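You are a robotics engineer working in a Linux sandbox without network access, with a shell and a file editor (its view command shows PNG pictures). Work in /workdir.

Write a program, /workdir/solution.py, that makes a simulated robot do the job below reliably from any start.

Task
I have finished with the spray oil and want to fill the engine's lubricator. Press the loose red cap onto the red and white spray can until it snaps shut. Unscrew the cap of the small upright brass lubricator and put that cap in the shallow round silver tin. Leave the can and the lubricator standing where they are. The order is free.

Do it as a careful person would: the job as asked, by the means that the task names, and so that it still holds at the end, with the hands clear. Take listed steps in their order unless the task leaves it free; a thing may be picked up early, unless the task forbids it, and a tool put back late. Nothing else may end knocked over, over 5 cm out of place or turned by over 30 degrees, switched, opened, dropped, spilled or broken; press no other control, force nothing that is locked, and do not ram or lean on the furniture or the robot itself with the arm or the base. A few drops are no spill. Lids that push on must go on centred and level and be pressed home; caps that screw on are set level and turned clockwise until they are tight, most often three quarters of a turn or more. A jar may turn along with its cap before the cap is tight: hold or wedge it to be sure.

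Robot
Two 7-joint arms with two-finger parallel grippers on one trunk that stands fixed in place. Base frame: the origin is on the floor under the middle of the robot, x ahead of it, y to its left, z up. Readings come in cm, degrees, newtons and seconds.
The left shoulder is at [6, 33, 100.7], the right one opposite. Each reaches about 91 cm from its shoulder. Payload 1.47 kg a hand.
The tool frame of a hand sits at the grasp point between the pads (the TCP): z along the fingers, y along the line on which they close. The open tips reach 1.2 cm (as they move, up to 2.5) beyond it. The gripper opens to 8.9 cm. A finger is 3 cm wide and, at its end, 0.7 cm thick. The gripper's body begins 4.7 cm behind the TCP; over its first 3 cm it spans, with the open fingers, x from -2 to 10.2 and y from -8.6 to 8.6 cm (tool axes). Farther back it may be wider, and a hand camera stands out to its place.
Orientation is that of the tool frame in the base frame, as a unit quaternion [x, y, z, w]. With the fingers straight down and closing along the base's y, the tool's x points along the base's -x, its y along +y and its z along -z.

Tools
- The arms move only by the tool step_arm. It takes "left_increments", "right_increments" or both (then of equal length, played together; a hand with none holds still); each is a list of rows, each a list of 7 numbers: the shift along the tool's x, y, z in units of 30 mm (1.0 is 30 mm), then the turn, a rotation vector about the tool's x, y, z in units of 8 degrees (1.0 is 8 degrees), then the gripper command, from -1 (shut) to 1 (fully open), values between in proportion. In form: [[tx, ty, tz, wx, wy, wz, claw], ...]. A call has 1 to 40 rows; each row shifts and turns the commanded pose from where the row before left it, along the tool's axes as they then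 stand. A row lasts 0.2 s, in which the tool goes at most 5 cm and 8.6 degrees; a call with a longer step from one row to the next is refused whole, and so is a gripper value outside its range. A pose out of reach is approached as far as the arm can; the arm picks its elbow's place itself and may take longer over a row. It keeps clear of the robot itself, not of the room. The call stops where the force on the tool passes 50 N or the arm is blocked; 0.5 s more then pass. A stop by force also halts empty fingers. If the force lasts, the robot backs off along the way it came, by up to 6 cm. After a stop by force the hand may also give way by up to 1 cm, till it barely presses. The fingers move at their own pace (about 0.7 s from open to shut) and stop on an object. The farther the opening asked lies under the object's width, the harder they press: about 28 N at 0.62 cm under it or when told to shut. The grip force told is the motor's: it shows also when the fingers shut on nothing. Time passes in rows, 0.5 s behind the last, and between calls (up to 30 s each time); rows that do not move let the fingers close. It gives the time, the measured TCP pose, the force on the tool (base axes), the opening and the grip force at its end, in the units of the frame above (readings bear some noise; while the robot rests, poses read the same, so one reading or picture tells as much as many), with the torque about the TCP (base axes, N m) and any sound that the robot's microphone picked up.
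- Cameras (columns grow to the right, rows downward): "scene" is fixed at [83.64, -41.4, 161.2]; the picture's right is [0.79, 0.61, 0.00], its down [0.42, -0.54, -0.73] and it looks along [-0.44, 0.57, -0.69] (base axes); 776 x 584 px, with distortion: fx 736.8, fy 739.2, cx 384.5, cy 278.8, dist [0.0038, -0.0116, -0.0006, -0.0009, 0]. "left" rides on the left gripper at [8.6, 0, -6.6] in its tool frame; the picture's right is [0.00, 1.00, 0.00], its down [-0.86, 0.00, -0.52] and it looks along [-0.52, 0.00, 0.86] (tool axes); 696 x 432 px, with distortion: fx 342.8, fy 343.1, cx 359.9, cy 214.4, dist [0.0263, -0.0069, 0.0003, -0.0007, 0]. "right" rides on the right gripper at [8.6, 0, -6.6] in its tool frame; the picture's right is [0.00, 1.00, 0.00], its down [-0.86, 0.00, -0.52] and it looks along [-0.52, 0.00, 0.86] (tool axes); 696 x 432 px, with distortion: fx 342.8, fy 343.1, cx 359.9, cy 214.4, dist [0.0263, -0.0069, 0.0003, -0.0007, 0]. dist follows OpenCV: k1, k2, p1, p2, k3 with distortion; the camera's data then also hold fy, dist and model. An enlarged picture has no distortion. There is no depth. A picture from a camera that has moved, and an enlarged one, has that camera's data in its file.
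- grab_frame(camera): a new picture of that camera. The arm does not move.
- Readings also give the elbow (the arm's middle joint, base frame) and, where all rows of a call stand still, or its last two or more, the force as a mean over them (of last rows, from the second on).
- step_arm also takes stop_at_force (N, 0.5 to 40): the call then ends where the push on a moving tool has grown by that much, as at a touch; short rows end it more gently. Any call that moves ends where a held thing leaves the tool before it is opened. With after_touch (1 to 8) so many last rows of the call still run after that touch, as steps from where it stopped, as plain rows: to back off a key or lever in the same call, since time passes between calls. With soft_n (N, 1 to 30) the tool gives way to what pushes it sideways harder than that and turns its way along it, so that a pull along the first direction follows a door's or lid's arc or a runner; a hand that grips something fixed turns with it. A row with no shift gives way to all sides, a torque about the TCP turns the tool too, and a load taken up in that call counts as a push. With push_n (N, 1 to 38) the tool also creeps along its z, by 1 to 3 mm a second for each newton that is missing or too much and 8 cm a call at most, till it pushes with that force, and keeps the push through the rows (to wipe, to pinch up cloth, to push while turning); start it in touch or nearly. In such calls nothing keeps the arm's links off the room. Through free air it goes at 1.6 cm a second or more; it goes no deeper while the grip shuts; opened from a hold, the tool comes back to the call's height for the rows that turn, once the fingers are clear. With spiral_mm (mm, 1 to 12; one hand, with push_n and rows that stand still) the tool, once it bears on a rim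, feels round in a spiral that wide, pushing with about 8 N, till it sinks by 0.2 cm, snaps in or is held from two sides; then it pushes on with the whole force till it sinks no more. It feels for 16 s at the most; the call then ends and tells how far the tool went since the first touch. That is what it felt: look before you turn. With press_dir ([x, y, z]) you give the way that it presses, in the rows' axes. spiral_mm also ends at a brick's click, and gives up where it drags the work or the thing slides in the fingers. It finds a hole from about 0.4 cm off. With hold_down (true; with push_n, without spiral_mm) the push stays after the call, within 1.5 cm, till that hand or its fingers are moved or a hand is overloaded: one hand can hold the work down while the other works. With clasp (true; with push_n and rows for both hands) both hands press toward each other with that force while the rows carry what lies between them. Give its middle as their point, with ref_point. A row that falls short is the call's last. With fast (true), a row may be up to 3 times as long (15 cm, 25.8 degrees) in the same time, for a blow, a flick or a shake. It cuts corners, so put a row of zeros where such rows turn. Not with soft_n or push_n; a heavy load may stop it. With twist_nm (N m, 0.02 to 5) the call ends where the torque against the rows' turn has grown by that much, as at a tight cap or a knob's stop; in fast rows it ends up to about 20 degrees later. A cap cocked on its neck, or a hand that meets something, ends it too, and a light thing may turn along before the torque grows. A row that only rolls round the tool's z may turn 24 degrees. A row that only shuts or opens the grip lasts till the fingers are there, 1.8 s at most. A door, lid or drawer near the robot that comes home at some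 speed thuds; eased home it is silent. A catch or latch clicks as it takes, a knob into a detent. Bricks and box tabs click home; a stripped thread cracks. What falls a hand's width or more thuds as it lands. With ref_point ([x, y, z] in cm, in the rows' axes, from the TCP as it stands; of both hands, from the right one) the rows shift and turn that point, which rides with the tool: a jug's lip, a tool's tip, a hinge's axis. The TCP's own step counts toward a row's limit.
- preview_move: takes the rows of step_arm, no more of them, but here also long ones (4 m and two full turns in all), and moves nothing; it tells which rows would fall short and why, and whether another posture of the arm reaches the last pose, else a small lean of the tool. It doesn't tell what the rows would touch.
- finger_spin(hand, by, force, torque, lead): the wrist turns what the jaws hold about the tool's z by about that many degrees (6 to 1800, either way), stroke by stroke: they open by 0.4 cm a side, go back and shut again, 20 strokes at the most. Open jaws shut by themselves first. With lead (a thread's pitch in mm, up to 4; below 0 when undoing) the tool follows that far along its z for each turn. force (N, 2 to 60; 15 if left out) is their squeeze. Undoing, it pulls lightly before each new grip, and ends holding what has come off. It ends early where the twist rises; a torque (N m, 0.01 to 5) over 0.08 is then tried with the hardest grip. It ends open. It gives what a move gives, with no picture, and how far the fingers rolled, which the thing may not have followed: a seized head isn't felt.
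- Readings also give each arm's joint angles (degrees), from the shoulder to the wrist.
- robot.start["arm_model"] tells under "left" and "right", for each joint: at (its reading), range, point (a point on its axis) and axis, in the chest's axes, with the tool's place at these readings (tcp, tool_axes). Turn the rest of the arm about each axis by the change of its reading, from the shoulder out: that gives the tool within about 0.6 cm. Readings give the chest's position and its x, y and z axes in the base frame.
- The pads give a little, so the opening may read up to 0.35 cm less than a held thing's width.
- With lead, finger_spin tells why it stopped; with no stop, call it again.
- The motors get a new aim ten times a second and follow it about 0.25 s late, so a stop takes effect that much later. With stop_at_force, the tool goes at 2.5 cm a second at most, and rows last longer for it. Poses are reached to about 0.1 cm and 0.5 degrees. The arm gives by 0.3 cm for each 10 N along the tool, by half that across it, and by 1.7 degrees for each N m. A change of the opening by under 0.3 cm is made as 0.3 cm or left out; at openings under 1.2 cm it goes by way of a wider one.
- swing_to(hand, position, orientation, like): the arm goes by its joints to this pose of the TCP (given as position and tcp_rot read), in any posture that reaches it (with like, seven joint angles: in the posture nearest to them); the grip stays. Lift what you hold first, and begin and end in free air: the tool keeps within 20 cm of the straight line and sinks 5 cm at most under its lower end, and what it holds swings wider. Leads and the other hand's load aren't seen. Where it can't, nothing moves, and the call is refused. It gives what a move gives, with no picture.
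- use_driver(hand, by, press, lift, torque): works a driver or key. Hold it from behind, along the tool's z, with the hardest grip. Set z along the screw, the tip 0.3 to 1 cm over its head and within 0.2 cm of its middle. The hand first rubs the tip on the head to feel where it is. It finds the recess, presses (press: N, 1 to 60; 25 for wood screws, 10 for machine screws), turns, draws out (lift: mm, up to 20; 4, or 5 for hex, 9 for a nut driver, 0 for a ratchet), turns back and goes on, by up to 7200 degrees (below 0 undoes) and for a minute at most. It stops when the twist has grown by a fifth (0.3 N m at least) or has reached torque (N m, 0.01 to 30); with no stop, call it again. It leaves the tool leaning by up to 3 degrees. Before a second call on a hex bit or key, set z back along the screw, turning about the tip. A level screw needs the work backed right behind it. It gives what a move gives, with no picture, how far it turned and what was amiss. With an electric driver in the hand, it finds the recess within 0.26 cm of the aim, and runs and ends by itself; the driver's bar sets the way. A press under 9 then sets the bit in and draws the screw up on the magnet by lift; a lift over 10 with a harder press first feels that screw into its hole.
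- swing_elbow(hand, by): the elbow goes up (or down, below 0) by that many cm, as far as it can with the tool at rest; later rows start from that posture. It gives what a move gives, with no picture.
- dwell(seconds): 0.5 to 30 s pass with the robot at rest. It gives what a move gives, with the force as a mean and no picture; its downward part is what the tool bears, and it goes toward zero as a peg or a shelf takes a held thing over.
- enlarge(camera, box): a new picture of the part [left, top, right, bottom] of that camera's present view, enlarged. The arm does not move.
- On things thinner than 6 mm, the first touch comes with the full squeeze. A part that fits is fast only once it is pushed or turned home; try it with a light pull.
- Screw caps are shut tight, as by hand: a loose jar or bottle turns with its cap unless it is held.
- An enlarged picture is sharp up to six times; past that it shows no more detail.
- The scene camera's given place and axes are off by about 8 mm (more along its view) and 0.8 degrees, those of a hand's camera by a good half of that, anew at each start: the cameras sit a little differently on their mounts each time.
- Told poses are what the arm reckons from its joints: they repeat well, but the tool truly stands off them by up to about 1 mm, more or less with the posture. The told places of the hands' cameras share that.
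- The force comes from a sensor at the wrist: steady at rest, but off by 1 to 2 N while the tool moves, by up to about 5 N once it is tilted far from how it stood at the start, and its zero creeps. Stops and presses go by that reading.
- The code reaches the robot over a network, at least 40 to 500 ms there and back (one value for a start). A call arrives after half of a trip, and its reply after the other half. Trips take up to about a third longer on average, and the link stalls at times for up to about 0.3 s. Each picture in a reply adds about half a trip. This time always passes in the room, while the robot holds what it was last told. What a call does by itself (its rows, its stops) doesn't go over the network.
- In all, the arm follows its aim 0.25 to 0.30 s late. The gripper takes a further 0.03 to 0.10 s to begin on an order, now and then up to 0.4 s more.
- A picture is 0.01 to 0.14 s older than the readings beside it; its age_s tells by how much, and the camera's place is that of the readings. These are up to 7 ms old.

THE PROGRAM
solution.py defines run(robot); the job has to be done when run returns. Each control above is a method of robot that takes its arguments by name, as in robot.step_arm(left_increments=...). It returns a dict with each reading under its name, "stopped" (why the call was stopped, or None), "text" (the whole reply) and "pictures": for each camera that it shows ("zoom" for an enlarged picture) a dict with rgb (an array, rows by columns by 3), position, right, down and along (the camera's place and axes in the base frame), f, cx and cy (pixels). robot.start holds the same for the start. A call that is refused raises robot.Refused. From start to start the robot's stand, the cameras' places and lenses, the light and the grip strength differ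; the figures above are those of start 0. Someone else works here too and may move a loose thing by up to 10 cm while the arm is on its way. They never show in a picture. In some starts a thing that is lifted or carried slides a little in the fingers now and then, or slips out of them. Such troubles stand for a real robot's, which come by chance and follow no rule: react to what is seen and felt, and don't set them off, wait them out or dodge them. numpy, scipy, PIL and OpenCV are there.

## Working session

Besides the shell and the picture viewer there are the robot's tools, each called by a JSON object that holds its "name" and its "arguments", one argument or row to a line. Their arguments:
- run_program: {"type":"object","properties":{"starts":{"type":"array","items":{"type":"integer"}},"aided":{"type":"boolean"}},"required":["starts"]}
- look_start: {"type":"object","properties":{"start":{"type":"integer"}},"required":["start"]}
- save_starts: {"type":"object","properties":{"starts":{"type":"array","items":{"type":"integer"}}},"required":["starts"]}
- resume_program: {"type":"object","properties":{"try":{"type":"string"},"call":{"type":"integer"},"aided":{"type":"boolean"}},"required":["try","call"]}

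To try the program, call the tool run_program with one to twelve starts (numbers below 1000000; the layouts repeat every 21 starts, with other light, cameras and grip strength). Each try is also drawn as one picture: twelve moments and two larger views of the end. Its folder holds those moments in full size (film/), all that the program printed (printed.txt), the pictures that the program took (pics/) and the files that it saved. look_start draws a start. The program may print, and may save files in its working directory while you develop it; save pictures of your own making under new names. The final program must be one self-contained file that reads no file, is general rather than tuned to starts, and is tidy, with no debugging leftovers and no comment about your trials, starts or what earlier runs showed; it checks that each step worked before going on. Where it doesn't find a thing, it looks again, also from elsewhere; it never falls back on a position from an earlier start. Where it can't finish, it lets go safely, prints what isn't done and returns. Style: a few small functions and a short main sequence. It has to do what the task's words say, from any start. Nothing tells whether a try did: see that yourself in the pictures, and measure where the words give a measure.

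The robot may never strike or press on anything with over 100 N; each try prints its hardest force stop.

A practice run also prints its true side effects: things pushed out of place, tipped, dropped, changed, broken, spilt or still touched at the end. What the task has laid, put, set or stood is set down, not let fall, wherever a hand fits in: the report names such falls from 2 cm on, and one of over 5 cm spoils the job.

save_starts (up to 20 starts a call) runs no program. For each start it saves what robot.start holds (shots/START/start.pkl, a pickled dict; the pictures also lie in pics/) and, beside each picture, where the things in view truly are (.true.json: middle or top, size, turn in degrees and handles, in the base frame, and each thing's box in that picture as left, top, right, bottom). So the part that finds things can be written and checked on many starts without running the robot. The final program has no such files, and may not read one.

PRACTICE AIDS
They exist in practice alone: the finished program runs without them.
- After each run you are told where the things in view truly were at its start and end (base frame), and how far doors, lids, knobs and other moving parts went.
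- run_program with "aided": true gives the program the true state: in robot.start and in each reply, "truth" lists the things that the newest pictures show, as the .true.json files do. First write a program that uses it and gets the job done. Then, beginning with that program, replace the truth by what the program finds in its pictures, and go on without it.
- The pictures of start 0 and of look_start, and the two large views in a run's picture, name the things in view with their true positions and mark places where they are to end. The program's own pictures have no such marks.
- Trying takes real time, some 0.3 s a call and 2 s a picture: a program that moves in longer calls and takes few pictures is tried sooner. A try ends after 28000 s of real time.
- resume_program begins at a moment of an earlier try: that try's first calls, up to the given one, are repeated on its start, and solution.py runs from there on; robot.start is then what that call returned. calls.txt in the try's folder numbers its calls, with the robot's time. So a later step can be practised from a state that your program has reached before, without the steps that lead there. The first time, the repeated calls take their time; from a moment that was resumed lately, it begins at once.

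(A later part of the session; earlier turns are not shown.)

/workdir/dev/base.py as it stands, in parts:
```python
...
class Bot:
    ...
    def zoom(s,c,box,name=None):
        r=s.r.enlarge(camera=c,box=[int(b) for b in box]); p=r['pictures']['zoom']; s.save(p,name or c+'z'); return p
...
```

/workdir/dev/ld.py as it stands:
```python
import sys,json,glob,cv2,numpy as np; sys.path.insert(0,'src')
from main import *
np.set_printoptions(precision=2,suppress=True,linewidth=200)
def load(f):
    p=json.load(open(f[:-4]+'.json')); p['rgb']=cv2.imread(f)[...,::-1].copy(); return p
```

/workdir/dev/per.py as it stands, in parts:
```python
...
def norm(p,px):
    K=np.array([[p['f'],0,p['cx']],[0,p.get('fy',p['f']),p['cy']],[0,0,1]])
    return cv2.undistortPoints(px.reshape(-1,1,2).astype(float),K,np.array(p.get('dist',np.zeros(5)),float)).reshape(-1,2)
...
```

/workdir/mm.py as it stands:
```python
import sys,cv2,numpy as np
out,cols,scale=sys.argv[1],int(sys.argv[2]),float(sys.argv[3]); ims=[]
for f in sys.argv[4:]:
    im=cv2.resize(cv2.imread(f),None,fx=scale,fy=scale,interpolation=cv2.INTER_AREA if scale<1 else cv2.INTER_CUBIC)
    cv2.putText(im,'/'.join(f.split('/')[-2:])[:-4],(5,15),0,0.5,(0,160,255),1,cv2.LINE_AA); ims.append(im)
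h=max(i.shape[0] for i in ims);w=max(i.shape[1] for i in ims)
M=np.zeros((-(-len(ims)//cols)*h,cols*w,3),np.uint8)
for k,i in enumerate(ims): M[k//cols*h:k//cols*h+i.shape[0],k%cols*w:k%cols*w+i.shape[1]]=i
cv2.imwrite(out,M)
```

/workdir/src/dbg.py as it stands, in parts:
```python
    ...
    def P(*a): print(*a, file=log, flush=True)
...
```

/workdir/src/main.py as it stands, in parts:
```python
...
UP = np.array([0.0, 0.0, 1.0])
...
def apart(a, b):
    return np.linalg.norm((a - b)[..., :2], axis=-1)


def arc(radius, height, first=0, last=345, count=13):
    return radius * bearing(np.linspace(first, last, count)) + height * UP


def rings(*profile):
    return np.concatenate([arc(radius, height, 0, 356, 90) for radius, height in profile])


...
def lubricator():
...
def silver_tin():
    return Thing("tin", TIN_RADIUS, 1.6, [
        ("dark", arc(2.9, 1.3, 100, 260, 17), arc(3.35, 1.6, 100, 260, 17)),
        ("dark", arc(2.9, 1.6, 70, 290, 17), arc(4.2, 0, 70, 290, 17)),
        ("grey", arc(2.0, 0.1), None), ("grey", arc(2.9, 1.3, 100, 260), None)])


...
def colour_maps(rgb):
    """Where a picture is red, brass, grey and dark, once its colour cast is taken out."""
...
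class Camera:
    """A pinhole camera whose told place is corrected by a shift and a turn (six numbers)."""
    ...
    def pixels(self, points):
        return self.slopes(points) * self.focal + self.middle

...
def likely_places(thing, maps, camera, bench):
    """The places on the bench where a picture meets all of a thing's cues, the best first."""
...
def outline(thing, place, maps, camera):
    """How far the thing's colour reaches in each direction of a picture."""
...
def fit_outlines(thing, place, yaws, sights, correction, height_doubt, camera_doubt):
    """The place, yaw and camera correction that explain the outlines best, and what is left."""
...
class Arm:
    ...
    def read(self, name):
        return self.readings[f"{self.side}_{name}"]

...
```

```bash
cd /workdir && for s in 2 13; do echo == $s; grep -n -A6 "CAL" runs/017_start$s/log.txt | cut -c1-200 | tail -22; cat runs/017_start$s/printed.txt; done; echo; cat runs/017_start14/printed.txt; grep -n "hold_lub\|locate r" runs/017_start14/log.txt | cut -c1-200 | tail -20
```

```text
== 2
14:   CAL [ 64.01 -17.    88.1 ] 210.45317538254403 [ 0.14 -0.11  0.65  0.02  0.12  0.06] 0.010470984449050983
15-37 find r n40 [ 48.94 -18.24 119.47] [145. 100.] F[0.2, 0.6, 0.2] Mz-0.01 g8.88 J7 -122   
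16-38 find r n3 [ 47.95 -18.   120.05] [165. 100.] F[0.2, 0.0, -0.1] Mz0.0 g8.88 J7 -143   
17-   measure spray can [1.0, 0.38] True [62.43 -4.84 88.1 ] 73 misfit 0.003
18-48 locate r n40 [ 57.83 -10.87 111.72] [-105.  109.] F[0.1, 0.3, 0.4] Mz0.01 g8.88 J7 116   
19-50 locate r n3 [ 58.56 -10.32 111.16] [-125.  110.] F[0.3, 0.5, 0.2] Mz0.0 g8.88 J7 139   
20-   measure spray can [1.0] True [62.51 -5.   88.1 ] 1 misfit 0.008
--
55:   CAL [62.34 14.89 87.95] 270.04408888687993 [-0.29 -0.1  -0.72 -0.06  0.08  0.16] 0.018885426386027037
56-131 find l n40 [ 48.93  18.16 119.08] [222. 101.] F[0.5, 0.5, -0.3] Mz0.0 g8.88 J7 -114   
57-133 find l n4 [ 47.99  17.97 119.9 ] [195. 100.] F[0.7, 0.4, -0.5] Mz-0.01 g8.88 J7 -140   
58-   measure tin [0.7] True [74.26 20.86 87.95] 0 misfit 0.019
59-138 locate l n40 [ 57.    20.68 116.03] [325. 103.] F[-0.1, 0.0, 0.1] Mz0.0 g8.88 J7 -26   
60-140 locate l n6 [ 55.42  18.17 114.89] [365. 106.] F[0.1, -0.3, 0.1] Mz-0.01 g8.88 J7 19   
61-147 find l n26 [ 47.93  18.01 119.94] [195. 100.] F[0.5, 0.3, -0.6] Mz-0.01 g8.88 J7 -143   
Not done: open_the_lubricator: the tin cannot be measured
== 13
14:   CAL [ 63.99 -17.07  88.13] 133.654269253577 [ 0.01  0.35 -0.86 -0.04 -0.18 -0.  ] 0.011972410610825107
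15-37 find r n40 [ 48.87 -18.26 119.38] [145. 101.] F[0.3, -0.8, -0.2] Mz0.0 g8.88 J7 -122   
16-38 find r n3 [ 48.06 -17.98 120.05] [165. 100.] F[0.6, -0.4, 0.4] Mz0.0 g8.88 J7 -142   
17-   measure spray can [1.0, 0.34] True [62.52 -5.02 88.13] 215 misfit 0.007
18-48 locate r n40 [ 57.86 -11.05 111.82] [-105.  110.] F[0.1, 0.5, 0.0] Mz0.0 g8.88 J7 116   
19-50 locate r n3 [ 58.65 -10.48 111.2 ] [-125.  110.] F[0.2, 0.5, 0.3] Mz-0.01 g8.88 J7 139   
20-   measure spray can [1.0] True [62.49 -5.11 88.13] 1 misfit 0.008
--
56:   CAL [62.37 15.01 87.97] 269.837968767366 [-0.26 -0.61 -0.61  0.08 -0.28 -0.06] 0.01649911551436994
57-138 find l n40 [ 48.81  18.07 119.22] [221. 101.] F[0.2, 0.6, 0.4] Mz-0.02 g8.88 J7 -115   
58-140 find l n4 [ 47.98  17.99 120.01] [195. 100.] F[0.1, 0.5, 0.3] Mz-0.03 g8.88 J7 -143   
59-   measure tin [0.7] True [74.05 20.9  87.97] 0 misfit 0.016
60-146 locate l n40 [ 56.78  20.65 116.13] [325. 103.] F[-0.4, 0.3, 0.6] Mz-0.01 g8.88 J7 -24   
61-149 locate l n6 [ 55.23  18.12 114.91] [365. 105.] F[-0.3, 0.0, 0.0] Mz0.0 g8.88 J7 19   
62-155 find l n26 [ 48.04  18.07 120.02] [195. 100.] F[0.0, 0.3, -0.6] Mz-0.02 g8.88 J7 -143   
Not done: open_the_lubricator: the tin cannot be measured

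hold_lubricator: the lubricator cannot be measured
hold_lubricator: the lubricator cannot be measured
hold_lubricator: the lubricator cannot be measured
hold_lubricator: the lubricator cannot be measured
Not done: open_the_lubricator: the lubricator cannot be measured
64:162 hold_lubricator r n1 [ 36.5  -27.55 117.59] [165.  90.] F[0.3, -0.2, 0.3] Mz-0.01 g4.44 J7 -148  snap | o F[0.5, -0.4, 0.2] g8.89 z115.96
65:166 locate r n17 [ 53.97  13.21 111.36] [65. 81.] F[-0.1, 0.4, 0.5] Mz-0.01 g4.44 J7 -22  snap 
73:182 locate r n25 [ 46.87   7.07 115.64] [98. 96.] F[-0.3, 0.3, 0.2] Mz-0.01 g4.44 J7 -51  snap 
81:197 locate r n30 [ 45.8    5.89 116.77] [100.  99.] F[0.1, 0.1, 0.6] Mz-0.01 g4.44 J7 -53  snap 
89:211 locate r n25 [ 47.08   6.93 115.7 ] [98. 96.] F[0.3, 0.1, 0.7] Mz-0.02 g4.44 J7 -51  snap 
92:216 hold_lubricator r n1 [ 46.89   8.21 112.92] [98. 96.] F[0.2, -0.1, 0.8] Mz-0.01 g4.44 J7 -51  snap | o F[0.2, -0.5, 0.3] g8.89 z115.98
100:232 locate r n20 [ 48.78   6.86 115.21] [109.  94.] F[-0.1, 0.2, -0.5] Mz-0.02 g4.44 J7 -64  snap 
108:248 locate r n25 [ 46.84   6.72 115.85] [100.  96.] F[-0.5, 0.3, 0.4] Mz0.0 g4.44 J7 -53  snap 
116:265 locate r n30 [ 45.74   6.   116.64] [100.  99.] F[0.1, 0.3, -0.2] Mz-0.01 g4.44 J7 -52  snap 
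124:281 locate r n25 [ 46.98   6.97 115.76] [98. 96.] F[0.1, 0.1, 0.2] Mz-0.02 g4.44 J7 -49  snap 
127:286 hold_lubricator r n1 [ 46.72   8.2  113.03] [98. 96.] F[0.1, 0.4, 0.2] Mz-0.01 g4.44 J7 -49  snap | o F[0.4, -0.1, 0.0] g8.89 z115.98
135:301 locate r n20 [ 48.86   7.11 115.1 ] [107.  93.] F[0.0, -0.2, 0.6] Mz-0.01 g4.44 J7 -60  snap 
143:318 locate r n25 [ 46.97   7.03 115.64] [98. 96.] F[0.0, -0.1, 0.6] Mz-0.01 g4.44 J7 -49  snap 
151:334 locate r n30 [ 45.52   5.85 116.63] [101.  99.] F[0.0, -0.2, 0.2] Mz-0.01 g4.44 J7 -52  snap 
159:351 locate r n25 [ 46.93   6.99 115.64] [98. 96.] F[0.0, 0.1, 0.3] Mz-0.01 g4.44 J7 -48  snap 
162:356 hold_lubricator r n1 [ 46.78   8.2  113.05] [98. 96.] F[0.4, -0.3, 0.0] Mz0.0 g4.44 J7 -47  snap | o F[-0.1, -0.1, -0.2] g8.89 z115.98
170:371 locate r n20 [ 48.59   6.79 115.23] [110.  94.] F[0.0, 0.0, 0.5] Mz-0.01 g4.44 J7 -60  snap 
178:388 locate r n25 [ 46.98   6.98 115.72] [98. 96.] F[0.2, -0.1, 0.3] Mz-0.01 g4.44 J7 -46  snap 
185:405 locate r n30 [ 45.77   5.87 116.8 ] [101.  99.] F[-0.1, 0.0, 0.3] Mz-0.01 g4.44 J7 -68  snap 
193:421 locate r n25 [ 47.07   6.88 115.6 ] [98. 95.] F[0.3, 0.2, 0.6] Mz-0.01 g4.44 J7 -64  snap 
```

```bash
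cd /workdir && ls runs/016_start0/pics | grep png | head -80 | tr '\n' ' '; grep -n "hold_lub\|CAL" runs/016_start0/log.txt | cut -c1-200; python3 - <<'E'
import sys,glob,json; sys.path.insert(0,'dev')
from ld import *
for f in sorted(glob.glob('runs/016_start0/pics/*right.png'))[:30]:
    p=load(f); print(f[-14:],np.array(p['position']),np.array(p['along']))
E
```

```text
000_left.png 000_right.png 000_scene.png 003_right.png 004_zoom.png 007_right.png 008_zoom.png 010_right.png 011_zoom.png 014_right.png 015_zoom.png 017_right.png 018_zoom.png 021_right.png 022_zoom.png 026_right.png 027_zoom.png 031_right.png 032_zoom.png 035_right.png 036_zoom.png 040_right.png 046_right.png 047_zoom.png 065_left.png 066_zoom.png 069_left.png 070_zoom.png 072_left.png 073_zoom.png 076_left.png 077_zoom.png 079_left.png 080_zoom.png 083_left.png 084_zoom.png 088_left.png 089_zoom.png 093_left.png 094_zoom.png 098_right.png 100_right.png 101_zoom.png 104_right.png 106_right.png 108_right.png 111_right.png 113_right.png 115_right.png 117_right.png 119_left.png 120_zoom.png 123_right.png 125_right.png 127_right.png 129_right.png 131_right.png 133_right.png 137_right.png 139_right.png 141_right.png 143_right.png 145_right.png 147_right.png 151_right.png 153_right.png 155_right.png 157_right.png 159_right.png 161_right.png 165_right.png 167_right.png 169_right.png 171_right.png 173_right.png 175_right.png 179_right.png 181_right.png 183_right.png 185_right.png 14:   CAL [ 58.91 -16.9   88.19] 77.50024473564508 [ 0.2   0.37 -0.74  0.13 -0.12 -0.32] 0.027259779139182722
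55:   CAL [57.7  14.92 87.98] 270.5473569890695 [ 0.45 -0.47  0.07  0.26  0.38  0.35] 0.01600455516582134
63:131 hold_lubricator r n1 [ 36.57 -27.61 117.75] [165.  90.] F[-0.4, -0.4, 0.1] Mz0.0 g4.45 J7 -139  snap | o F[0.3, 0.3, 0.1] g8.87 z115.91 brator [57.5, 14.4, 89.7] y-90.0 t0 lubcap [57.5, 15.0, 9
66:139 hold_lubricator r n9 [ 57.99  16.2  114.04] [62. 23.] F[-0.2, 0.1, 0.6] Mz-0.04 g4.45 J7 -90  snap | o F[0.2, -0.1, 0.2] g8.87 z115.91 brator [57.5, 14.4, 89.7] y-90.0 t0 lubcap [57.5, 15.0, 91
67:141 hold_lubricator r n6 [57.94 16.13 95.93] [62. 23.] F[-0.1, 0.0, 0.1] Mz-0.02 g4.45 J7 -132  snap | o F[0.1, 0.2, 0.0] g8.87 z115.91 brator [57.5, 14.4, 89.7] y-90.0 t0 lubcap [57.5, 15.0, 91.8]
68:146 hold_lubricator r n23 [57.97 16.2  90.86] [61. 23.] F[0.1, 0.3, 1.0] Mz-0.02 g4.45 J7 -140 STOP stopped in row 22 (right hand): the force on the tool change snap | o F[0.0, 0.2, -0.2] g8.87 z11
69:147 hold_lubricator r n1 [57.89 16.2  90.98] [62. 23.] F[0.0, 0.0, -0.1] Mz-0.02 g4.45 J7 -139  snap | o F[0.0, 0.2, -0.2] g8.87 z115.9 brator [57.5, 14.4, 89.7] y-90.0 t0 lubcap [57.5, 15.0, 91.8]
70:148 hold_lubricator r n1 [57.91 16.21 91.01] [62. 23.] F[-0.5, 0.0, 0.3] Mz-0.03 g2.18 J7 -139  snap | o F[0.0, 0.1, -0.1] g8.87 z115.9 brator [57.4, 14.5, 89.7] y-96.0 t0 lubcap [57.4, 15.1, 91.8]
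71:149 hold_lubricator r n1 [57.96 16.26 91.  ] [62. 22.] F[-1.0, -1.2, 9.1] Mz0.01 g2.18 J7 -140  snap | o F[0.1, 0.2, -0.1] g8.87 z115.92 brator [57.4, 14.6, 89.7] y-96.0 t1 lubcap [57.5, 15.1, 91.8
/000_right.png [ 27.58 -14.72 130.17] [ 0.52  0.   -0.86]
/003_right.png [ 38.69 -15.55 125.07] [ 0.64 -0.17 -0.75]
/007_right.png [ 40.61 -11.88 113.42] [ 0.8  -0.22 -0.56]
/010_right.png [ 54.91 -11.85 117.59] [ 0.34 -0.39 -0.86]
/014_right.png [ 55.88 -18.04 120.33] [-0.18 -0.07 -0.98]
/017_right.png [ 63.55 -22.18 117.62] [-0.33  0.39 -0.86]
/021_right.png [ 49.38 -30.33 114.24] [ 0.44  0.64 -0.62]
/026_right.png [ 38.61 -15.42 125.19] [ 0.64 -0.17 -0.75]
/031_right.png [ 47.49 -18.57 114.56] [ 0.45  0.64 -0.63]
/035_right.png [ 49.58 -30.15 114.49] [ 0.45  0.64 -0.63]
/040_right.png [ 52.86 -25.43  99.9 ] [ 0.45  0.64 -0.62]
/046_right.png [ 47.66 -18.82 114.55] [ 0.44  0.64 -0.62]
/098_right.png [ 29.73 -25.77 126.93] [ 0.5  -0.13 -0.86]
/100_right.png [ 58.69  16.68 119.29] [-0.18 -0.31 -0.93]
/104_right.png [ 55.31  11.28 124.12] [ 0.28  0.51 -0.81]
/106_right.png [ 55.25  11.18 106.07] [ 0.28  0.51 -0.81]
/108_right.png [ 55.19  11.28 101.  ] [ 0.29  0.51 -0.81]
/111_right.png [ 55.2   11.25 101.08] [ 0.28  0.51 -0.81]
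/113_right.png [ 55.25  11.21 101.07] [ 0.28  0.52 -0.81]
/115_right.png [ 55.19  11.23 101.08] [ 0.29  0.52 -0.8 ]
/117_right.png [ 55.19  11.24 101.08] [ 0.29  0.52 -0.8 ]
/123_right.png [ 55.2   11.25 101.08] [ 0.29  0.52 -0.8 ]
/125_right.png [ 55.2   11.25 101.08] [ 0.29  0.52 -0.8 ]
/127_right.png [ 55.2   11.26 101.08] [ 0.29  0.52 -0.8 ]
/129_right.png [ 55.2   11.26 101.08] [ 0.29  0.52 -0.8 ]
/131_right.png [ 55.26  11.2  101.04] [ 0.29  0.52 -0.8 ]
/133_right.png [ 55.31  11.1  101.03] [ 0.29  0.52 -0.8 ]
/137_right.png [ 55.26  11.15 101.05] [ 0.29  0.52 -0.8 ]
/139_right.png [ 55.27  11.17 101.04] [ 0.29  0.52 -0.8 ]
/141_right.png [ 55.27  11.18 101.04] [ 0.29  0.52 -0.8 ]
```

```bash
cd /workdir && python3 - <<'E'
import sys,glob,json; sys.path.insert(0,'dev')
from ld import *
p=load('runs/016_start0/pics/106_right.png')
cor=np.array([0.2,0.37,-0.74,0.13,-0.12,-0.32])
cam=Camera(p,cor); maps=colour_maps(p['rgb']); L=lubricator()
pl=likely_places(L,maps,cam,88.19); print(pl)
for place,s in pl:
    sight=p,outline(L,place,maps,cam); print(fit_outlines(L,place,range(0,360,72),[sight],cor,0.01,0.001))
E
python3 mm.py m.png 2 1 runs/016_start0/pics/106_right.png runs/016_start0/pics/108_right.png
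```

```text
[(array([57.56, 14.87, 88.19]), np.float64(0.5815937535594031))]
(array([57.32, 14.72, 88.19]), np.float64(269.87650385085595), array([ 0.2 ,  0.37, -0.74,  0.13, -0.12, -0.32]), np.float64(0.05321418665809822))
```

View /workdir/m.png

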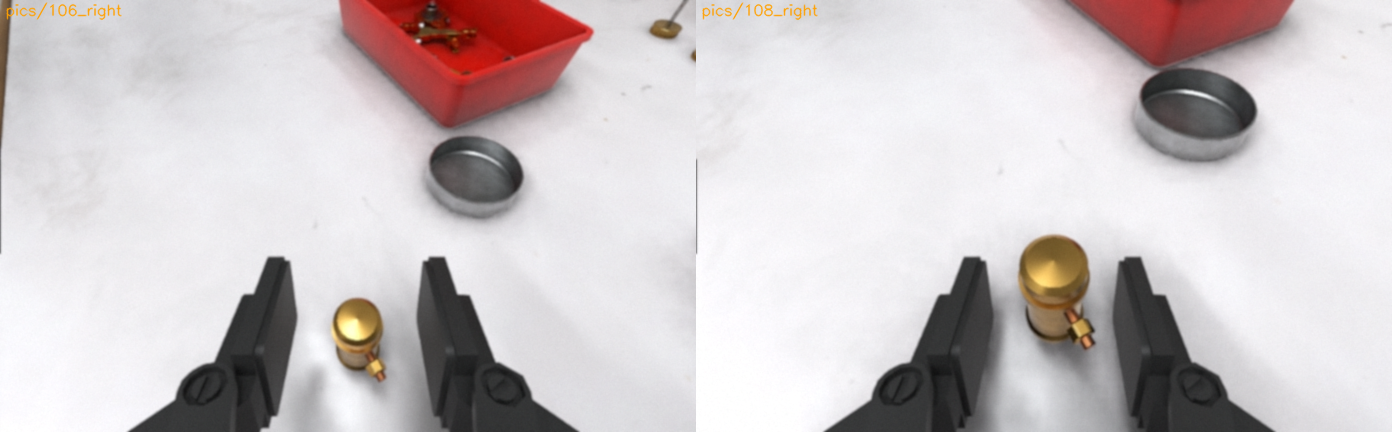

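```bash
cd /workdir && for s in 1 2 4 6 13 14; do echo == $s; grep -o "^[0-9]* [a-z_]* r.*rel.*" runs/017_start$s/log.txt | sed -E 's/^([0-9]+) ([a-z_]+) .* g([0-9.]+) .*lidlid (\[[^]]*\]) (y[-0-9.]+) (t[0-9]+).*rel/\1 \2 g\3 \4 \5 \6 rel/' ; done; for s in 1 2 3 4 5 7 8 9 10 11 12; do echo "-- $s" $(grep "^h[0-9]" runs/011_start$s/printed.txt | cut -c1-32); done
```

```text
== 1
72 pick_red_cap g5.82 [59.0, -11.9, 90.3] y-90.0 t0 rel [ 0.13  0.07 -1.51]
79 press_red_cap_on g5.82 [57.4, 0.0, 109.5] y-90.0 t0 rel [-0.05  0.09 -1.54]
81 press_red_cap_on g6.27 [57.4, -0.1, 107.0] y-90.0 t0 rel [ 0.08 -0.04 -1.46]
86 press_red_cap_on g6.46 [57.4, 0.0, 103.4] y-90.0 t0 rel [ 0.02  0.   -1.41]
90 press_red_cap_on g6.46 [57.5, 0.0, 103.3] y-91.0 t0 rel [ 0.09 -0.01 -1.36]
== 2
64 pick_red_cap g5.84 [64.0, -17.0, 90.3] y-91.0 t0 rel [-0.05 -0.06 -1.5 ]
71 press_red_cap_on g5.84 [62.5, -5.0, 109.6] y-90.0 t0 rel [-0.04  0.02 -1.5 ]
72 press_red_cap_on g6.33 [62.4, -5.1, 107.2] y-90.0 t0 rel [-0.01 -0.14 -1.4 ]
77 press_red_cap_on g6.49 [62.5, -5.0, 103.4] y-90.0 t0 rel [-0.02 -0.07 -1.41]
80 press_red_cap_on g6.49 [62.6, -5.0, 103.3] y-91.0 t0 rel [ 0.01 -0.05 -1.36]
== 4
55 pick_red_cap g5.84 [59.0, -11.9, 90.3] y-90.0 t0 rel [ 0.14  0.15 -1.3 ]
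60 press_red_cap_on g5.84 [57.6, 0.0, 109.7] y-90.0 t0 rel [ 0.11  0.15 -1.32]
61 press_red_cap_on g5.84 [57.4, 0.0, 107.3] y-90.0 t0 rel [ 0.09  0.11 -1.32]
65 press_red_cap_on g6.47 [57.5, 0.1, 103.4] y-90.0 t0 rel [ 0.1   0.12 -1.2 ]
68 press_red_cap_on g6.47 [57.5, 0.1, 103.3] y-90.0 t0 rel [ 0.1   0.17 -1.18]
== 6
65 pick_red_cap g5.84 [59.0, -16.9, 90.3] y-90.0 t0 rel [-0.05 -0.04 -1.32]
71 press_red_cap_on g5.84 [57.5, -5.1, 109.8] y-90.0 t0 rel [-0.04 -0.1  -1.32]
73 press_red_cap_on g5.84 [57.5, -5.1, 107.3] y-91.0 t1 rel [ 0.02 -0.05 -1.34]
78 press_red_cap_on g6.49 [57.4, -5.2, 103.5] y-91.0 t0 rel [-0.16 -0.26 -0.98]
81 press_red_cap_on g6.49 [57.5, -5.1, 103.3] y-91.0 t0 rel [-0.13 -0.24 -1.02]
== 13
66 pick_red_cap g5.83 [64.0, -17.0, 90.3] y-91.0 t0 rel [ 0.11  0.16 -1.34]
73 press_red_cap_on g5.83 [62.5, -5.2, 110.1] y-91.0 t1 rel [-0.1  -0.07 -1.14]
74 press_red_cap_on g5.83 [62.4, -5.2, 107.5] y-91.0 t1 rel [-0.05 -0.09 -1.03]
80 press_red_cap_on g6.48 [62.4, -5.2, 103.5] y-91.0 t1 rel [-0.13 -0.11 -0.97]
82 press_red_cap_on g6.48 [62.5, -5.2, 103.3] y-91.0 t0 rel [-0.07 -0.12 -0.99]
== 14
68 pick_red_cap g5.92 [59.0, -11.9, 90.3] y-91.0 t0 rel [ 0.06  0.08 -1.44]
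74 press_red_cap_on g5.92 [57.6, -0.1, 109.7] y-90.0 t0 rel [ 0.04  0.01 -1.44]
76 press_red_cap_on g6.31 [57.5, 0.0, 107.3] y-90.0 t0 rel [ 0.1  -0.03 -1.32]
81 press_red_cap_on g6.49 [57.5, -0.1, 103.4] y-90.0 t0 rel [-0.03  0.03 -1.37]
84 press_red_cap_on g6.49 [57.5, -0.1, 103.3] y-91.0 t0 rel [-0.02 -0.06 -0.95]
-- 1 h1 [ 0.07 0.06 -1.33] 0 6.34 No h2 [ 0.01 -0.03 -1.3 ] 0 6.34 No h3 [-0.04 0.07 -1.34] 0 6.46 No h4 [-0.08 0.05 0.55] 0 6.46 No
-- 2 h1 [ 0.03 -0.07 -1.3 ] 0 6.33 No h2 [-0.01 0.02 -1.15] 0 6.33 No h3 [ 0.02 -0.09 -1.11] 0 6.49 No h4 [-0.03 -0.06 0.5 ] 0 6.49 No
-- 3 h1 [ 0.07 -0.14 -1.17] 0 6.28 No h2 [ 0.1 -0.03 -1.16] 0 6.28 No h3 [ 0. -0.04 -1.14] 0 6.48 No h4 [-0.06 -0.01 0.35] 0 6.48 No
-- 4 h1 [ 0.01 0.12 -1.17] 0 6.26 No h2 [-0.01 0.06 -1.23] 0 6.26 No h3 [-0.05 0.11 -1.21] 0 6.47 No h4 [0.01 0.06 0.25] 0 6.47 None
-- 5 h1 [ 0.01 -0.02 -1.19] 0 6.33 No h2 [-0.05 0.04 -1.28] 0 6.33 No h3 [-0.06 -0.01 -1.18] 0 6.51 No h4 [-0.01 0.01 0.54] 0 6.47 No
-- 7 h1 [-0.07 0.06 -1.26] 1 6.27 No h2 [ 0.03 0.02 -1.31] 0 6.27 No h3 [-0.07 0.02 -1.28] 0 6.48 No h4 [ 0.03 -0.02 0.43] 0 6.48 No
-- 8 h1 [-0.03 0.09 -1.18] 1 6.31 No h2 [-0.04 0.12 -1.35] 0 6.31 No h3 [ 0.07 0.02 -1.34] 0 6.48 No h4 [-0.12 0.11 0.49] 0 6.48 No
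-- 9 h1 [-0.05 -0.07 -1.1 ] 0 6.31 No h2 [-0.1 0.07 -1.29] 0 6.27 No h3 [-0.05 0.01 -1.14] 0 6.45 No h4 [-0.14 -0.02 0.46] 0 6.49 No
-- 10 h1 [ 0.05 -0.01 -1.22] 0 6.32 No h2 [ 0.05 -0.05 -1.29] 1 6.32 No h3 [-0.02 0.01 -1.27] 0 6.52 No h4 [-0.04 0.04 0.48] 0 6.48 No
-- 11 h1 [-0.04 -0.05 -1.31] 0 6.27 No h2 [ 0.04 -0.12 -1.38] 0 6.27 No h3 [ 0.01 -0.02 -1.25] 0 6.5 Non h4 [-0.08 0. 0.5 ] 0 6.5 Non
-- 12 h1 [ 0.03 -0.02 -1.13] 0 6.28 No h2 [ 0.02 0. -1.23] 0 6.28 No h3 [ 0. 0.02 -1.13] 0 6.52 No h4 [-0.07 0.05 0.29] 0 6.48 No
```

```bash
cd /workdir && ls shots/0/pics; python3 - <<'E'
import json,glob
T={}
for f in glob.glob('shots/0/pics/*.true.json')+glob.glob('runs/016_start0/pics/*.true.json'):
    d=json.load(open(f)); d=d if isinstance(d,list) else d.get('things',d)
    for t in d: T.setdefault(t['name'],t)
for n,t in T.items(): print(n,t.get('centre'),t.get('size'),t.get('tilt'))
E
grep -h -o "{'name': '[a-z ]*', 'centre': \[[^]]*\], 'size': \[[^]]*\]" -r runs/0{03,04,05}*/printed.txt | sort -u -t: -k2,2 | head -40
```

```text
000_left.json
000_left.png
000_left.true.json
000_right.json
000_right.png
000_right.true.json
000_scene.json
000_scene.png
000_scene.true.json
penetrating oil can [57.5, -5.0, 96.1] [6.6, 6.6, 16.2] 0
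brass lubricator [57.5, 14.4, 89.7] [3.3, 2.2, 3.4] 0
lid [59.0, -17.0, 90.3] [6.6, 6.6, 4.6] 0
lubricator cap [57.5, 15.0, 91.8] [2.0, 2.0, 1.1] 0
```

```bash
cd /workdir && python3 mm.py m.png 2 1 runs/016_start0/pics/065_left.png runs/016_start0/pics/093_left.png runs/016_start0/pics/003_right.png runs/016_start0/pics/083_left.png
```

```text
(no output)
```

View /workdir/m.png

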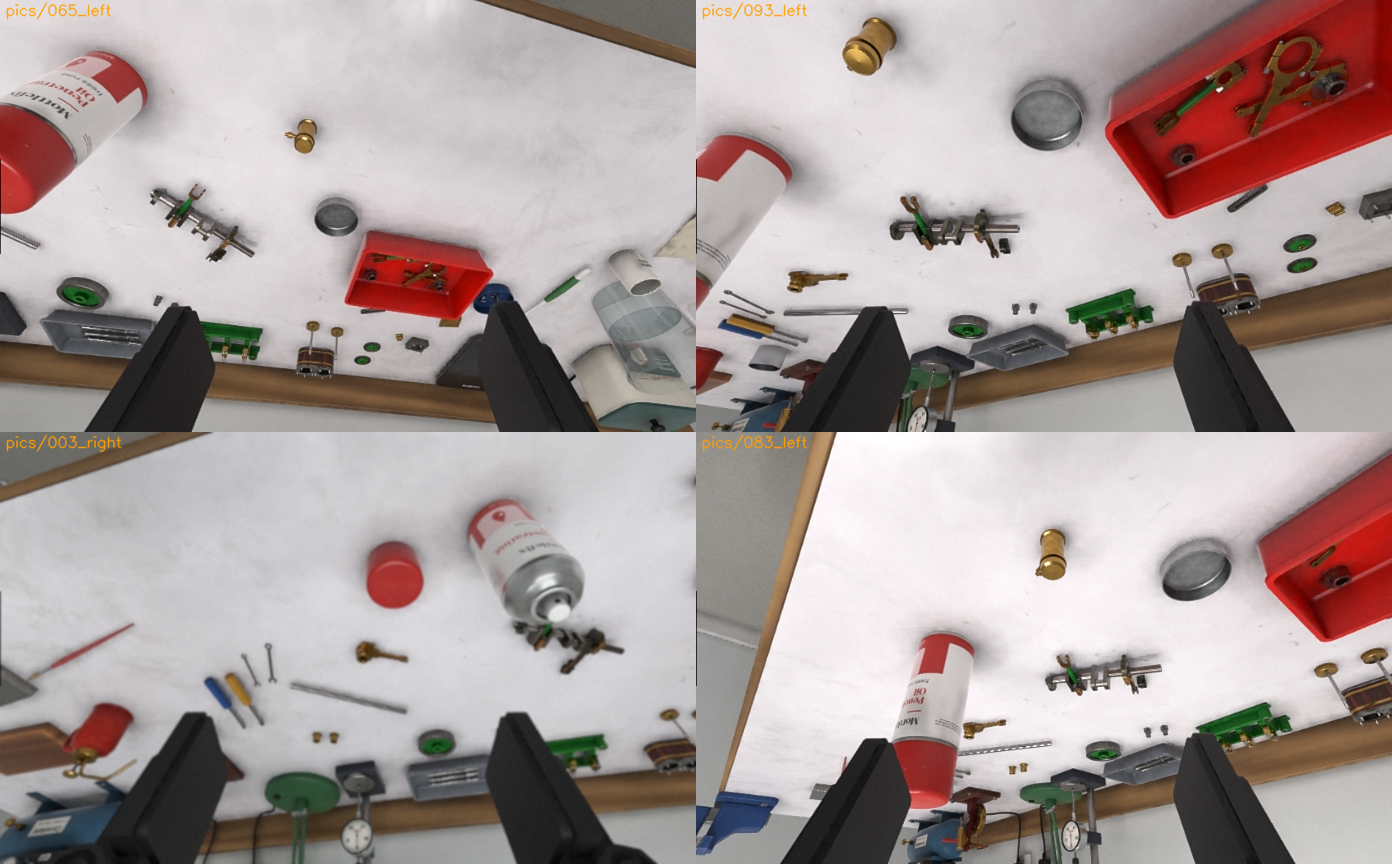

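```bash
cd /workdir && cat > dev/tin.py <<'E'
import sys,glob,json,re; sys.path.insert(0,'dev')
from ld import *
extra=[("dark", arc(1.8, 0.1), arc(4.2,0)),("dark", arc(2.9,1.3,100,260,17), arc(1.0,0.1,100,260,17))]
def cuevals(thing,cues,maps,cam,place):
    t=(cam.origin-place)*(1,1,0); t/=np.linalg.norm(t); F=np.stack([t,np.cross(UP,t),UP])
    out=[]
    for n,i,o in cues:
        s=lambda P: map_coordinates(maps[n].T,cam.pixels(place+P@F).T,order=1,cval=np.nan)
        r=np.nan_to_num(s(i)-(0 if o is None else s(o))); out.append(r.clip(0,1).mean())
    return np.array(out)
for d in sorted(glob.glob('runs/01[67]_*')):
    s=int(d.split('start')[1]); tin=np.array([69.5,21,88])+[(0,0,0),(0,5,0),(5,0,0)][{0:0,1:1,2:2,4:1,6:0,13:2,14:1}[s]]
    seen=[]
    for f in sorted(glob.glob(d+'/pics/*left.png')+glob.glob(d+'/pics/*zoom.png')):
        p=load(f)
        if 'zoom' in f and p['position'][1]<5: continue
        cam=Camera(p,np.zeros(6)); maps=colour_maps(p['rgb']); T=silver_tin()
        for pl,sc in likely_places(T,maps,cam,88):
            print(f[5:], 'TRUE ' if apart(pl,tin)<2.5 else 'false', pl[:2], round(sc,2), cuevals(T,T.cues+extra,maps,cam,pl))
E
python3 dev/tin.py > /tmp/tin.txt; grep TRUE /tmp/tin.txt | awk '{print}' | cut -c1-130 | sort -k1,1 | awk 'NR%2==0' | head -45; grep false /tmp/tin.txt | cut -c1-130 | head -40
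```

```text
016_start0/pics/065_left.png TRUE  [70.7  20.39] 0.67 [0.99 0.68 1.   1.   0.83 0.66]
016_start0/pics/072_left.png TRUE  [70.63 20.92] 0.68 [0.93 0.73 1.   1.   0.81 0.62]
016_start0/pics/088_left.png TRUE  [70.82 20.41] 0.64 [0.99 0.64 1.   1.   0.86 0.45]
016_start0/pics/093_left.png TRUE  [69.76 20.01] 0.76 [0.98 0.78 1.   1.   0.71 0.71]
016_start0/pics/378_left.png TRUE  [69.81 20.02] 0.7 [0.97 0.79 1.   1.   0.71 0.68]
016_start0/pics/381_left.png TRUE  [70.14 19.75] 0.62 [1.   0.59 1.   1.   0.47 0.74]
016_start0/pics/384_left.png TRUE  [70.87 19.41] 0.31 [0.65 0.48 1.   1.   0.47 0.3 ]
017_start1/pics/000_left.png TRUE  [68.87 25.95] 0.59 [1.   0.59 1.   1.   0.75 0.73]
017_start1/pics/079_left.png TRUE  [68.21 25.63] 0.58 [1.   0.58 1.   1.   0.75 0.81]
017_start1/pics/093_left.png TRUE  [68.97 26.65] 0.64 [1.   0.64 1.   1.   0.7  0.8 ]
017_start1/pics/099_zoom.png TRUE  [68.8  25.93] 0.7 [0.97 0.71 1.   1.   0.79 0.55]
017_start1/pics/104_zoom.png TRUE  [69.04 26.32] 0.87 [0.93 0.93 1.   1.   0.79 0.67]
017_start1/pics/267_zoom.png TRUE  [69.05 26.33] 0.86 [0.93 0.92 1.   1.   0.81 0.67]
017_start13/pics/000_left.png TRUE  [74.56 21.39] 0.58 [1.   0.58 1.   1.   0.77 0.68]
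017_start13/pics/078_left.png TRUE  [75.11 21.73] 0.56 [1.   0.59 1.   1.   0.73 0.75]
017_start13/pics/092_left.png TRUE  [75.11 20.53] 0.63 [0.99 0.64 1.   1.   0.65 0.73]
017_start13/pics/098_zoom.png TRUE  [74.75 21.63] 0.7 [0.99 0.73 1.   1.   0.73 0.65]
017_start13/pics/106_zoom.png TRUE  [74.73 21.66] 0.71 [0.98 0.72 1.   1.   0.73 0.65]
017_start13/pics/113_zoom.png TRUE  [74.72 21.64] 0.71 [0.98 0.71 1.   1.   0.72 0.64]
017_start13/pics/119_zoom.png TRUE  [74.73 21.61] 0.71 [0.99 0.71 1.   1.   0.73 0.65]
017_start14/pics/074_left.png TRUE  [69.14 25.88] 0.69 [0.98 0.71 1.   1.   0.81 0.6 ]
017_start14/pics/081_left.png TRUE  [69.18 25.76] 0.57 [0.9  0.66 1.   1.   0.83 0.54]
017_start14/pics/097_left.png TRUE  [69.07 25.85] 0.67 [0.97 0.69 1.   1.   0.81 0.59]
017_start14/pics/102_left.png TRUE  [69.8  25.99] 0.72 [0.96 0.75 1.   1.   0.78 0.64]
017_start2/pics/000_left.png TRUE  [72.83 21.18] 0.59 [0.77 0.77 1.   1.   0.83 0.73]
017_start2/pics/074_left.png TRUE  [73.85 20.79] 0.53 [1.   0.53 1.   1.   0.73 0.75]
017_start2/pics/088_left.png TRUE  [73.95 20.9 ] 0.59 [1.   0.63 1.   1.   0.71 0.81]
017_start2/pics/094_zoom.png TRUE  [74.05 21.1 ] 0.72 [1.   0.71 1.   1.   0.73 0.67]
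017_start2/pics/102_zoom.png TRUE  [74.12 21.08] 0.72 [1.   0.71 1.   1.   0.73 0.67]
017_start2/pics/109_zoom.png TRUE  [74.09 21.08] 0.71 [1.   0.72 1.   1.   0.73 0.66]
017_start2/pics/115_zoom.png TRUE  [74.06 21.13] 0.71 [1.   0.71 1.   1.   0.73 0.66]
017_start4/pics/070_left.png TRUE  [68.92 26.2 ] 0.67 [0.98 0.69 1.   1.   0.8  0.56]
017_start4/pics/077_left.png TRUE  [69.26 26.1 ] 0.68 [0.92 0.74 1.   1.   0.84 0.62]
017_start4/pics/093_left.png TRUE  [68.94 26.04] 0.59 [1.   0.67 1.   1.   0.85 0.51]
017_start4/pics/098_left.png TRUE  [69.28 26.33] 0.75 [0.97 0.77 1.   1.   0.69 0.71]
017_start4/pics/262_left.png TRUE  [69.29 26.11] 0.76 [0.96 0.79 1.   1.   0.72 0.62]
017_start4/pics/265_left.png TRUE  [68.98 26.33] 0.42 [0.97 0.48 1.   0.9  0.49 0.9 ]
017_start6/pics/072_left.png TRUE  [68.72 21.2 ] 0.67 [0.98 0.68 1.   1.   0.87 0.53]
017_start6/pics/079_left.png TRUE  [68.77 20.77] 0.62 [0.88 0.74 1.   1.   0.87 0.55]
017_start6/pics/095_left.png TRUE  [68.58 21.24] 0.68 [0.98 0.7  1.   1.   0.82 0.59]
017_start6/pics/100_left.png TRUE  [69.26 21.68] 0.7 [0.94 0.75 1.   1.   0.75 0.68]
017_start6/pics/263_left.png TRUE  [69.17 21.62] 0.61 [0.91 0.76 1.   1.   0.73 0.68]
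017_start6/pics/266_left.png TRUE  [68.49 22.07] 0.34 [0.61 0.48 1.   1.   0.56 0.78]
016_start0/pics/069_left.png false [91.41 59.97] 0.33 [0.51 0.56 1.   1.   0.21 0.91]
016_start0/pics/076_left.png false [37.79 12.38] 0.41 [0.66 0.62 1.   1.   0.77 0.19]
016_start0/pics/093_left.png false [ 86.58 -74.24] 0.6 [0.99 0.6  1.   1.   0.28 0.99]
016_start0/pics/093_left.png false [ 73.52 -38.49] 0.34 [0.76 0.45 1.   1.   0.01 0.84]
016_start0/pics/093_left.png false [74.47  0.65] 0.33 [0.81 0.57 1.   0.89 0.38 0.44]
016_start0/pics/119_left.png false [ 12.61 -26.85] 0.46 [0.72 0.64 1.   1.   0.74 0.42]
016_start0/pics/119_left.png false [ 40.32 -40.7 ] 0.45 [0.73 0.61 1.   1.   0.69 0.47]
016_start0/pics/119_left.png false [ 72.73 -33.96] 0.35 [0.7  0.49 1.   1.   0.   0.8 ]
016_start0/pics/119_left.png false [73.34  2.57] 0.32 [0.7  0.52 1.   0.89 0.37 0.34]
016_start0/pics/378_left.png false [ 86.28 -74.35] 0.73 [0.99 0.74 1.   1.   0.22 0.93]
016_start0/pics/378_left.png false [74.38  0.65] 0.39 [0.76 0.56 1.   0.92 0.39 0.45]
016_start0/pics/378_left.png false [ 73.77 -38.44] 0.34 [0.71 0.48 1.   1.   0.01 0.79]
016_start0/pics/381_left.png false [71.32  3.23] 0.36 [0.61 0.96 1.   0.62 0.02 1.  ]
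016_start0/pics/381_left.png false [75.92  2.61] 0.32 [0.5  0.64 1.   1.   0.18 0.72]
016_start0/pics/382_left.png false [71.39  3.12] 0.37 [0.69 0.95 1.   0.58 0.03 1.  ]
016_start0/pics/384_left.png false [76.47  8.91] 0.54 [0.64 0.84 1.   1.   0.33 0.71]
016_start0/pics/384_left.png false [71.77  2.05] 0.37 [0.64 0.98 1.   0.6  0.03 1.  ]
016_start0/pics/387_left.png false [76.58  8.06] 0.47 [0.63 0.74 1.   1.   0.47 0.44]
016_start0/pics/387_left.png false [71.4   2.24] 0.39 [0.68 0.97 1.   0.64 0.02 1.  ]
016_start0/pics/389_left.png false [96.03  9.71] 0.45 [0.5  0.89 1.   1.   0.55 0.71]
016_start0/pics/389_left.png false [71.35  3.11] 0.38 [0.68 0.95 1.   0.54 0.02 1.  ]
016_start0/pics/389_left.png false [77.13  5.79] 0.33 [0.48 0.76 1.   1.   0.5  0.25]
017_start1/pics/079_left.png false [89.61 65.19] 0.32 [0.49 0.59 1.   1.   0.2  0.8 ]
017_start1/pics/082_left.png false [71.35  4.39] 0.3 [0.6  0.55 0.92 1.   0.37 0.43]
017_start1/pics/086_left.png false [37.43 16.34] 0.46 [0.76 0.65 1.   1.   0.6  0.27]
017_start1/pics/093_left.png false [73.5   8.31] 0.35 [0.8  0.46 1.   0.95 0.34 0.37]
017_start1/pics/093_left.png false [ 95.7  -10.36] 0.31 [0.98 0.57 0.73 0.77 0.82 0.71]
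017_start1/pics/103_left.png false [ 82.82 -57.36] 0.53 [0.8  0.67 1.   1.   0.3  0.79]
017_start1/pics/103_left.png false [ 71.63 -27.28] 0.34 [0.69 0.49 1.   1.   0.01 0.78]
017_start1/pics/103_left.png false [73.22  8.44] 0.3 [0.73 0.5  1.   0.83 0.29 0.55]
017_start1/pics/121_left.png false [  2.99 -17.74] 0.44 [0.81 0.54 1.   1.   0.03 0.96]
017_start1/pics/121_left.png false [ 20.75 -11.88] 0.42 [0.65 0.64 1.   1.   0.67 0.54]
017_start1/pics/121_left.png false [ 72.78 -28.8 ] 0.34 [0.66 0.51 1.   1.   0.01 0.84]
017_start1/pics/121_left.png false [ 48.36 -43.5 ] 0.33 [0.56 0.73 1.   1.   0.09 0.78]
017_start1/pics/266_left.png false [ 81.94 -56.83] 0.65 [0.81 0.8  1.   1.   0.26 0.82]
017_start1/pics/266_left.png false [ 71.16 -27.11] 0.39 [0.67 0.58 1.   1.   0.01 0.81]
017_start1/pics/266_left.png false [133.35  -6.1 ] 0.33 [0.61 0.55 1.   1.   0.48 0.07]
017_start1/pics/270_left.png false [80.35  9.97] 0.45 [0.61 0.74 1.   0.98 0.57 0.65]
017_start1/pics/270_left.png false [87.55 19.26] 0.37 [0.6  0.65 1.   1.   0.59 0.64]
017_start1/pics/270_left.png false [77.31 13.84] 0.36 [0.4  0.9  1.   1.   0.61 0.28]
```

```bash
cd /workdir && cat > dev/tin2.py <<'E'
import sys,glob,json,re,pickle; sys.path.insert(0,'dev')
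from ld import *
from multiprocessing import Pool
G=[("grey", arc(2.0, 0.1), None), ("grey", arc(2.9, 1.3, 100, 260), None)]
c1=("dark", arc(2.9, 1.3, 100, 260, 17), arc(3.35, 1.6, 100, 260, 17))
c2=("dark", arc(2.9, 1.6, 70, 290, 17), arc(4.2, 0, 70, 290, 17))
c2b=("dark", arc(2.85, 1.4, 70, 290, 17), arc(4.2, 0, 70, 290, 17))
c3=("dark", arc(1.8, 0.1), arc(4.2,0))
V={'old':(0.45,[c1,c2]+G),'a':(0.3,[c1,c2,c3]+G),'b':(0.35,[c1,c2b,c3]+G),'c':(0.3,[c1,c2b,c3]+G),'d':(0.3,[c1,c3]+G)}
def lay(d):
    if d.startswith('shots'):
        t=[t for t in json.load(open(d+'/pics/000_scene.true.json')) if t['name']=='lubricator cap'][0]; return np.array(t['centre'])*(1,1,0)+(12,6,88)
    s=int(d.split('start')[1]); return np.array([69.5,21,88])+[(0,0,0),(0,5,0),(5,0,0)][{0:0,1:1,2:2,4:1,6:0,13:2,14:1}[s]]
def one(f):
    tin=lay(f.split('/pics')[0]); p=load(f)
    cam=Camera(p,np.zeros(6)); maps=colour_maps(p['rgb']); T=silver_tin(); d=maps['dark']; out={}
    px=cam.pixels(tin+rings((4.2,0))); vis=(px>0).all() and (px<cam.size).all()
    for k,(s,c) in V.items():
        maps['dark']=d*0.45/s; T.cues=c; L=likely_places(T,maps,cam,88)
        t=[(sc,pl) for pl,sc in L if apart(pl,tin)<2.5]; fl=[(sc,pl) for pl,sc in L if apart(pl,tin)>=2.5 and apart(pl,tin)<35]
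        out[k]=(t[0][0] if t else 0, fl[0][0] if fl else 0, t[0][1] if t else None, fl[0][1] if fl else None)
    return f,vis,out
fs=sorted(glob.glob('shots/*/pics/000_left.png'))+[f for f in sorted(glob.glob('runs/01[67]_*/pics/*left.png')+glob.glob('runs/01[67]_*/pics/*zoom.png')) if json.load(open(f[:-4]+'.json'))['position'][1]>5]
R=Pool(4).map(one,fs)
for k in V:
    t=np.array([o[k][0] for f,v,o in R if v and o['old'][0]>0.5]); fl=np.array([o[k][1] for f,v,o in R])
    print(k,len(t),np.percentile(t,[0,2,10,50]),np.sort(fl)[::-1][:8], 'shift',np.percentile([apart(o[k][2],o['old'][2]) for f,v,o in R if v and o['old'][0]>0.5 and o[k][2] is not None],[50,90,100]))
for f,v,o in R:
    if v and o['old'][0]<=0.5: print(f,[round(float(o[k][0]),2) for k in V])
    if o['c'][1]>0.55: print('F',f,o['c'][1],o['c'][3])
E
python3 dev/tin2.py
```

```text
multiprocessing.pool.RemoteTraceback: 
"""
Traceback (most recent call last):
  File "/workdir/dev/tin2.py", line 15, in one
    tin=lay(f.split('/pics')[0]); p=load(f)
  File "/workdir/dev/tin2.py", line 12, in lay
    t=[t for t in json.load(open(d+'/pics/000_scene.true.json')) if t['name']=='lubricator cap'][0]; return np.array(t['centre'])*(1,1,0)+(12,6,88)
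                                                                    ~^^^^^^^^
TypeError: string indices must be integers, not 'str'
"""

The above exception was the direct cause of the following exception:

Traceback (most recent call last):
  File "/workdir/dev/tin2.py", line 24, in <module>
    R=Pool(4).map(one,fs)
TypeError: string indices must be integers, not 'str'
```

```bash
cd /workdir && sed -i "s#json.load(open(d+'/pics/000_scene.true.json')) if#json.load(open(d+'/pics/000_scene.true.json'))['things'] if#" dev/tin2.py && nproc && python3 dev/tin2.py
```

```text
2multiprocessing.pool.RemoteTraceback: 
"""
Traceback (most recent call last):
  File "/workdir/dev/tin2.py", line 15, in one
    tin=lay(f.split('/pics')[0]); p=load(f)
  File "/workdir/dev/tin2.py", line 12, in lay
    t=[t for t in json.load(open(d+'/pics/000_scene.true.json'))['things'] if t['name']=='lubricator cap'][0]; return np.array(t['centre'])*(1,1,0)+(12,6,88)
      ~~~~~~~~~~~~~~~~~~~~~~~~~~~~~~~~~~~~~~~~~~~~~~~~~~~~~~~~~~~~~~~~~~~~~~~~~~~~~~~~~~~~~~~~~~~~~~~~~~~~^^^
IndexError: list index out of range
"""

The above exception was the direct cause of the following exception:

Traceback (most recent call last):
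  File "/workdir/dev/tin2.py", line 24, in <module>
    R=Pool(4).map(one,fs)
IndexError: list index out of range
```

```bash
cd /workdir && python3 - <<'E'
s=open('dev/tin2.py').read()
s=s.replace("t=[t for t in json.load(open(d+'/pics/000_scene.true.json'))['things'] if t['name']=='lubricator cap'][0]; return np.array(t['centre'])*(1,1,0)+(12,6,88)",
"t=[t for f in glob.glob(d+'/pics/*.true.json') for t in json.load(open(f))['things'] if t['name']=='penetrating oil can'][0]; return np.array(t['centre'])*(1,1,0)+(12,26,88)").replace('Pool(4)','Pool(2)')
open('dev/tin2.py','w').write(s)
E
python3 dev/tin2.py
```

```text
old 119 [0.51 0.51 0.57 0.62] [0.54 0.52 0.47 0.47 0.46 0.45 0.45 0.41] shift [0. 0. 0.]
a 119 [0.33 0.37 0.45 0.53] [0.39 0.39 0.38 0.37 0.35 0.35 0.35 0.35] shift [0.   0.34 0.62]
b 119 [0.33 0.38 0.48 0.58] [0.48 0.39 0.39 0.38 0.37 0.36 0.35 0.34] shift [0.29 0.67 0.78]
c 119 [0.36 0.4  0.5  0.61] [0.52 0.43 0.43 0.41 0.39 0.39 0.39 0.36] shift [0.3  0.67 0.78]
d 119 [0.57 0.68 0.77 0.85] [0.76 0.73 0.69 0.68 0.66 0.64 0.58 0.56] shift [0.32 0.74 0.86]
shots/29/pics/000_left.png [0.48, 0.43, 0.55, 0.56, 0.84]
shots/7/pics/000_left.png [0.47, 0.46, 0.55, 0.58, 0.82]
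runs/016_start0/pics/384_left.png [0.31, 0.3, 0.0, 0.33, 0.45]
runs/016_start0/pics/387_left.png [0.0, 0.0, 0.0, 0.31, 0.42]
runs/017_start1/pics/270_left.png [0.47, 0.31, 0.31, 0.35, 0.56]
runs/017_start4/pics/265_left.png [0.42, 0.0, 0.0, 0.0, 0.48]
runs/017_start6/pics/076_left.png [0.49, 0.45, 0.45, 0.47, 0.74]
runs/017_start6/pics/266_left.png [0.34, 0.3, 0.0, 0.32, 0.49]
```

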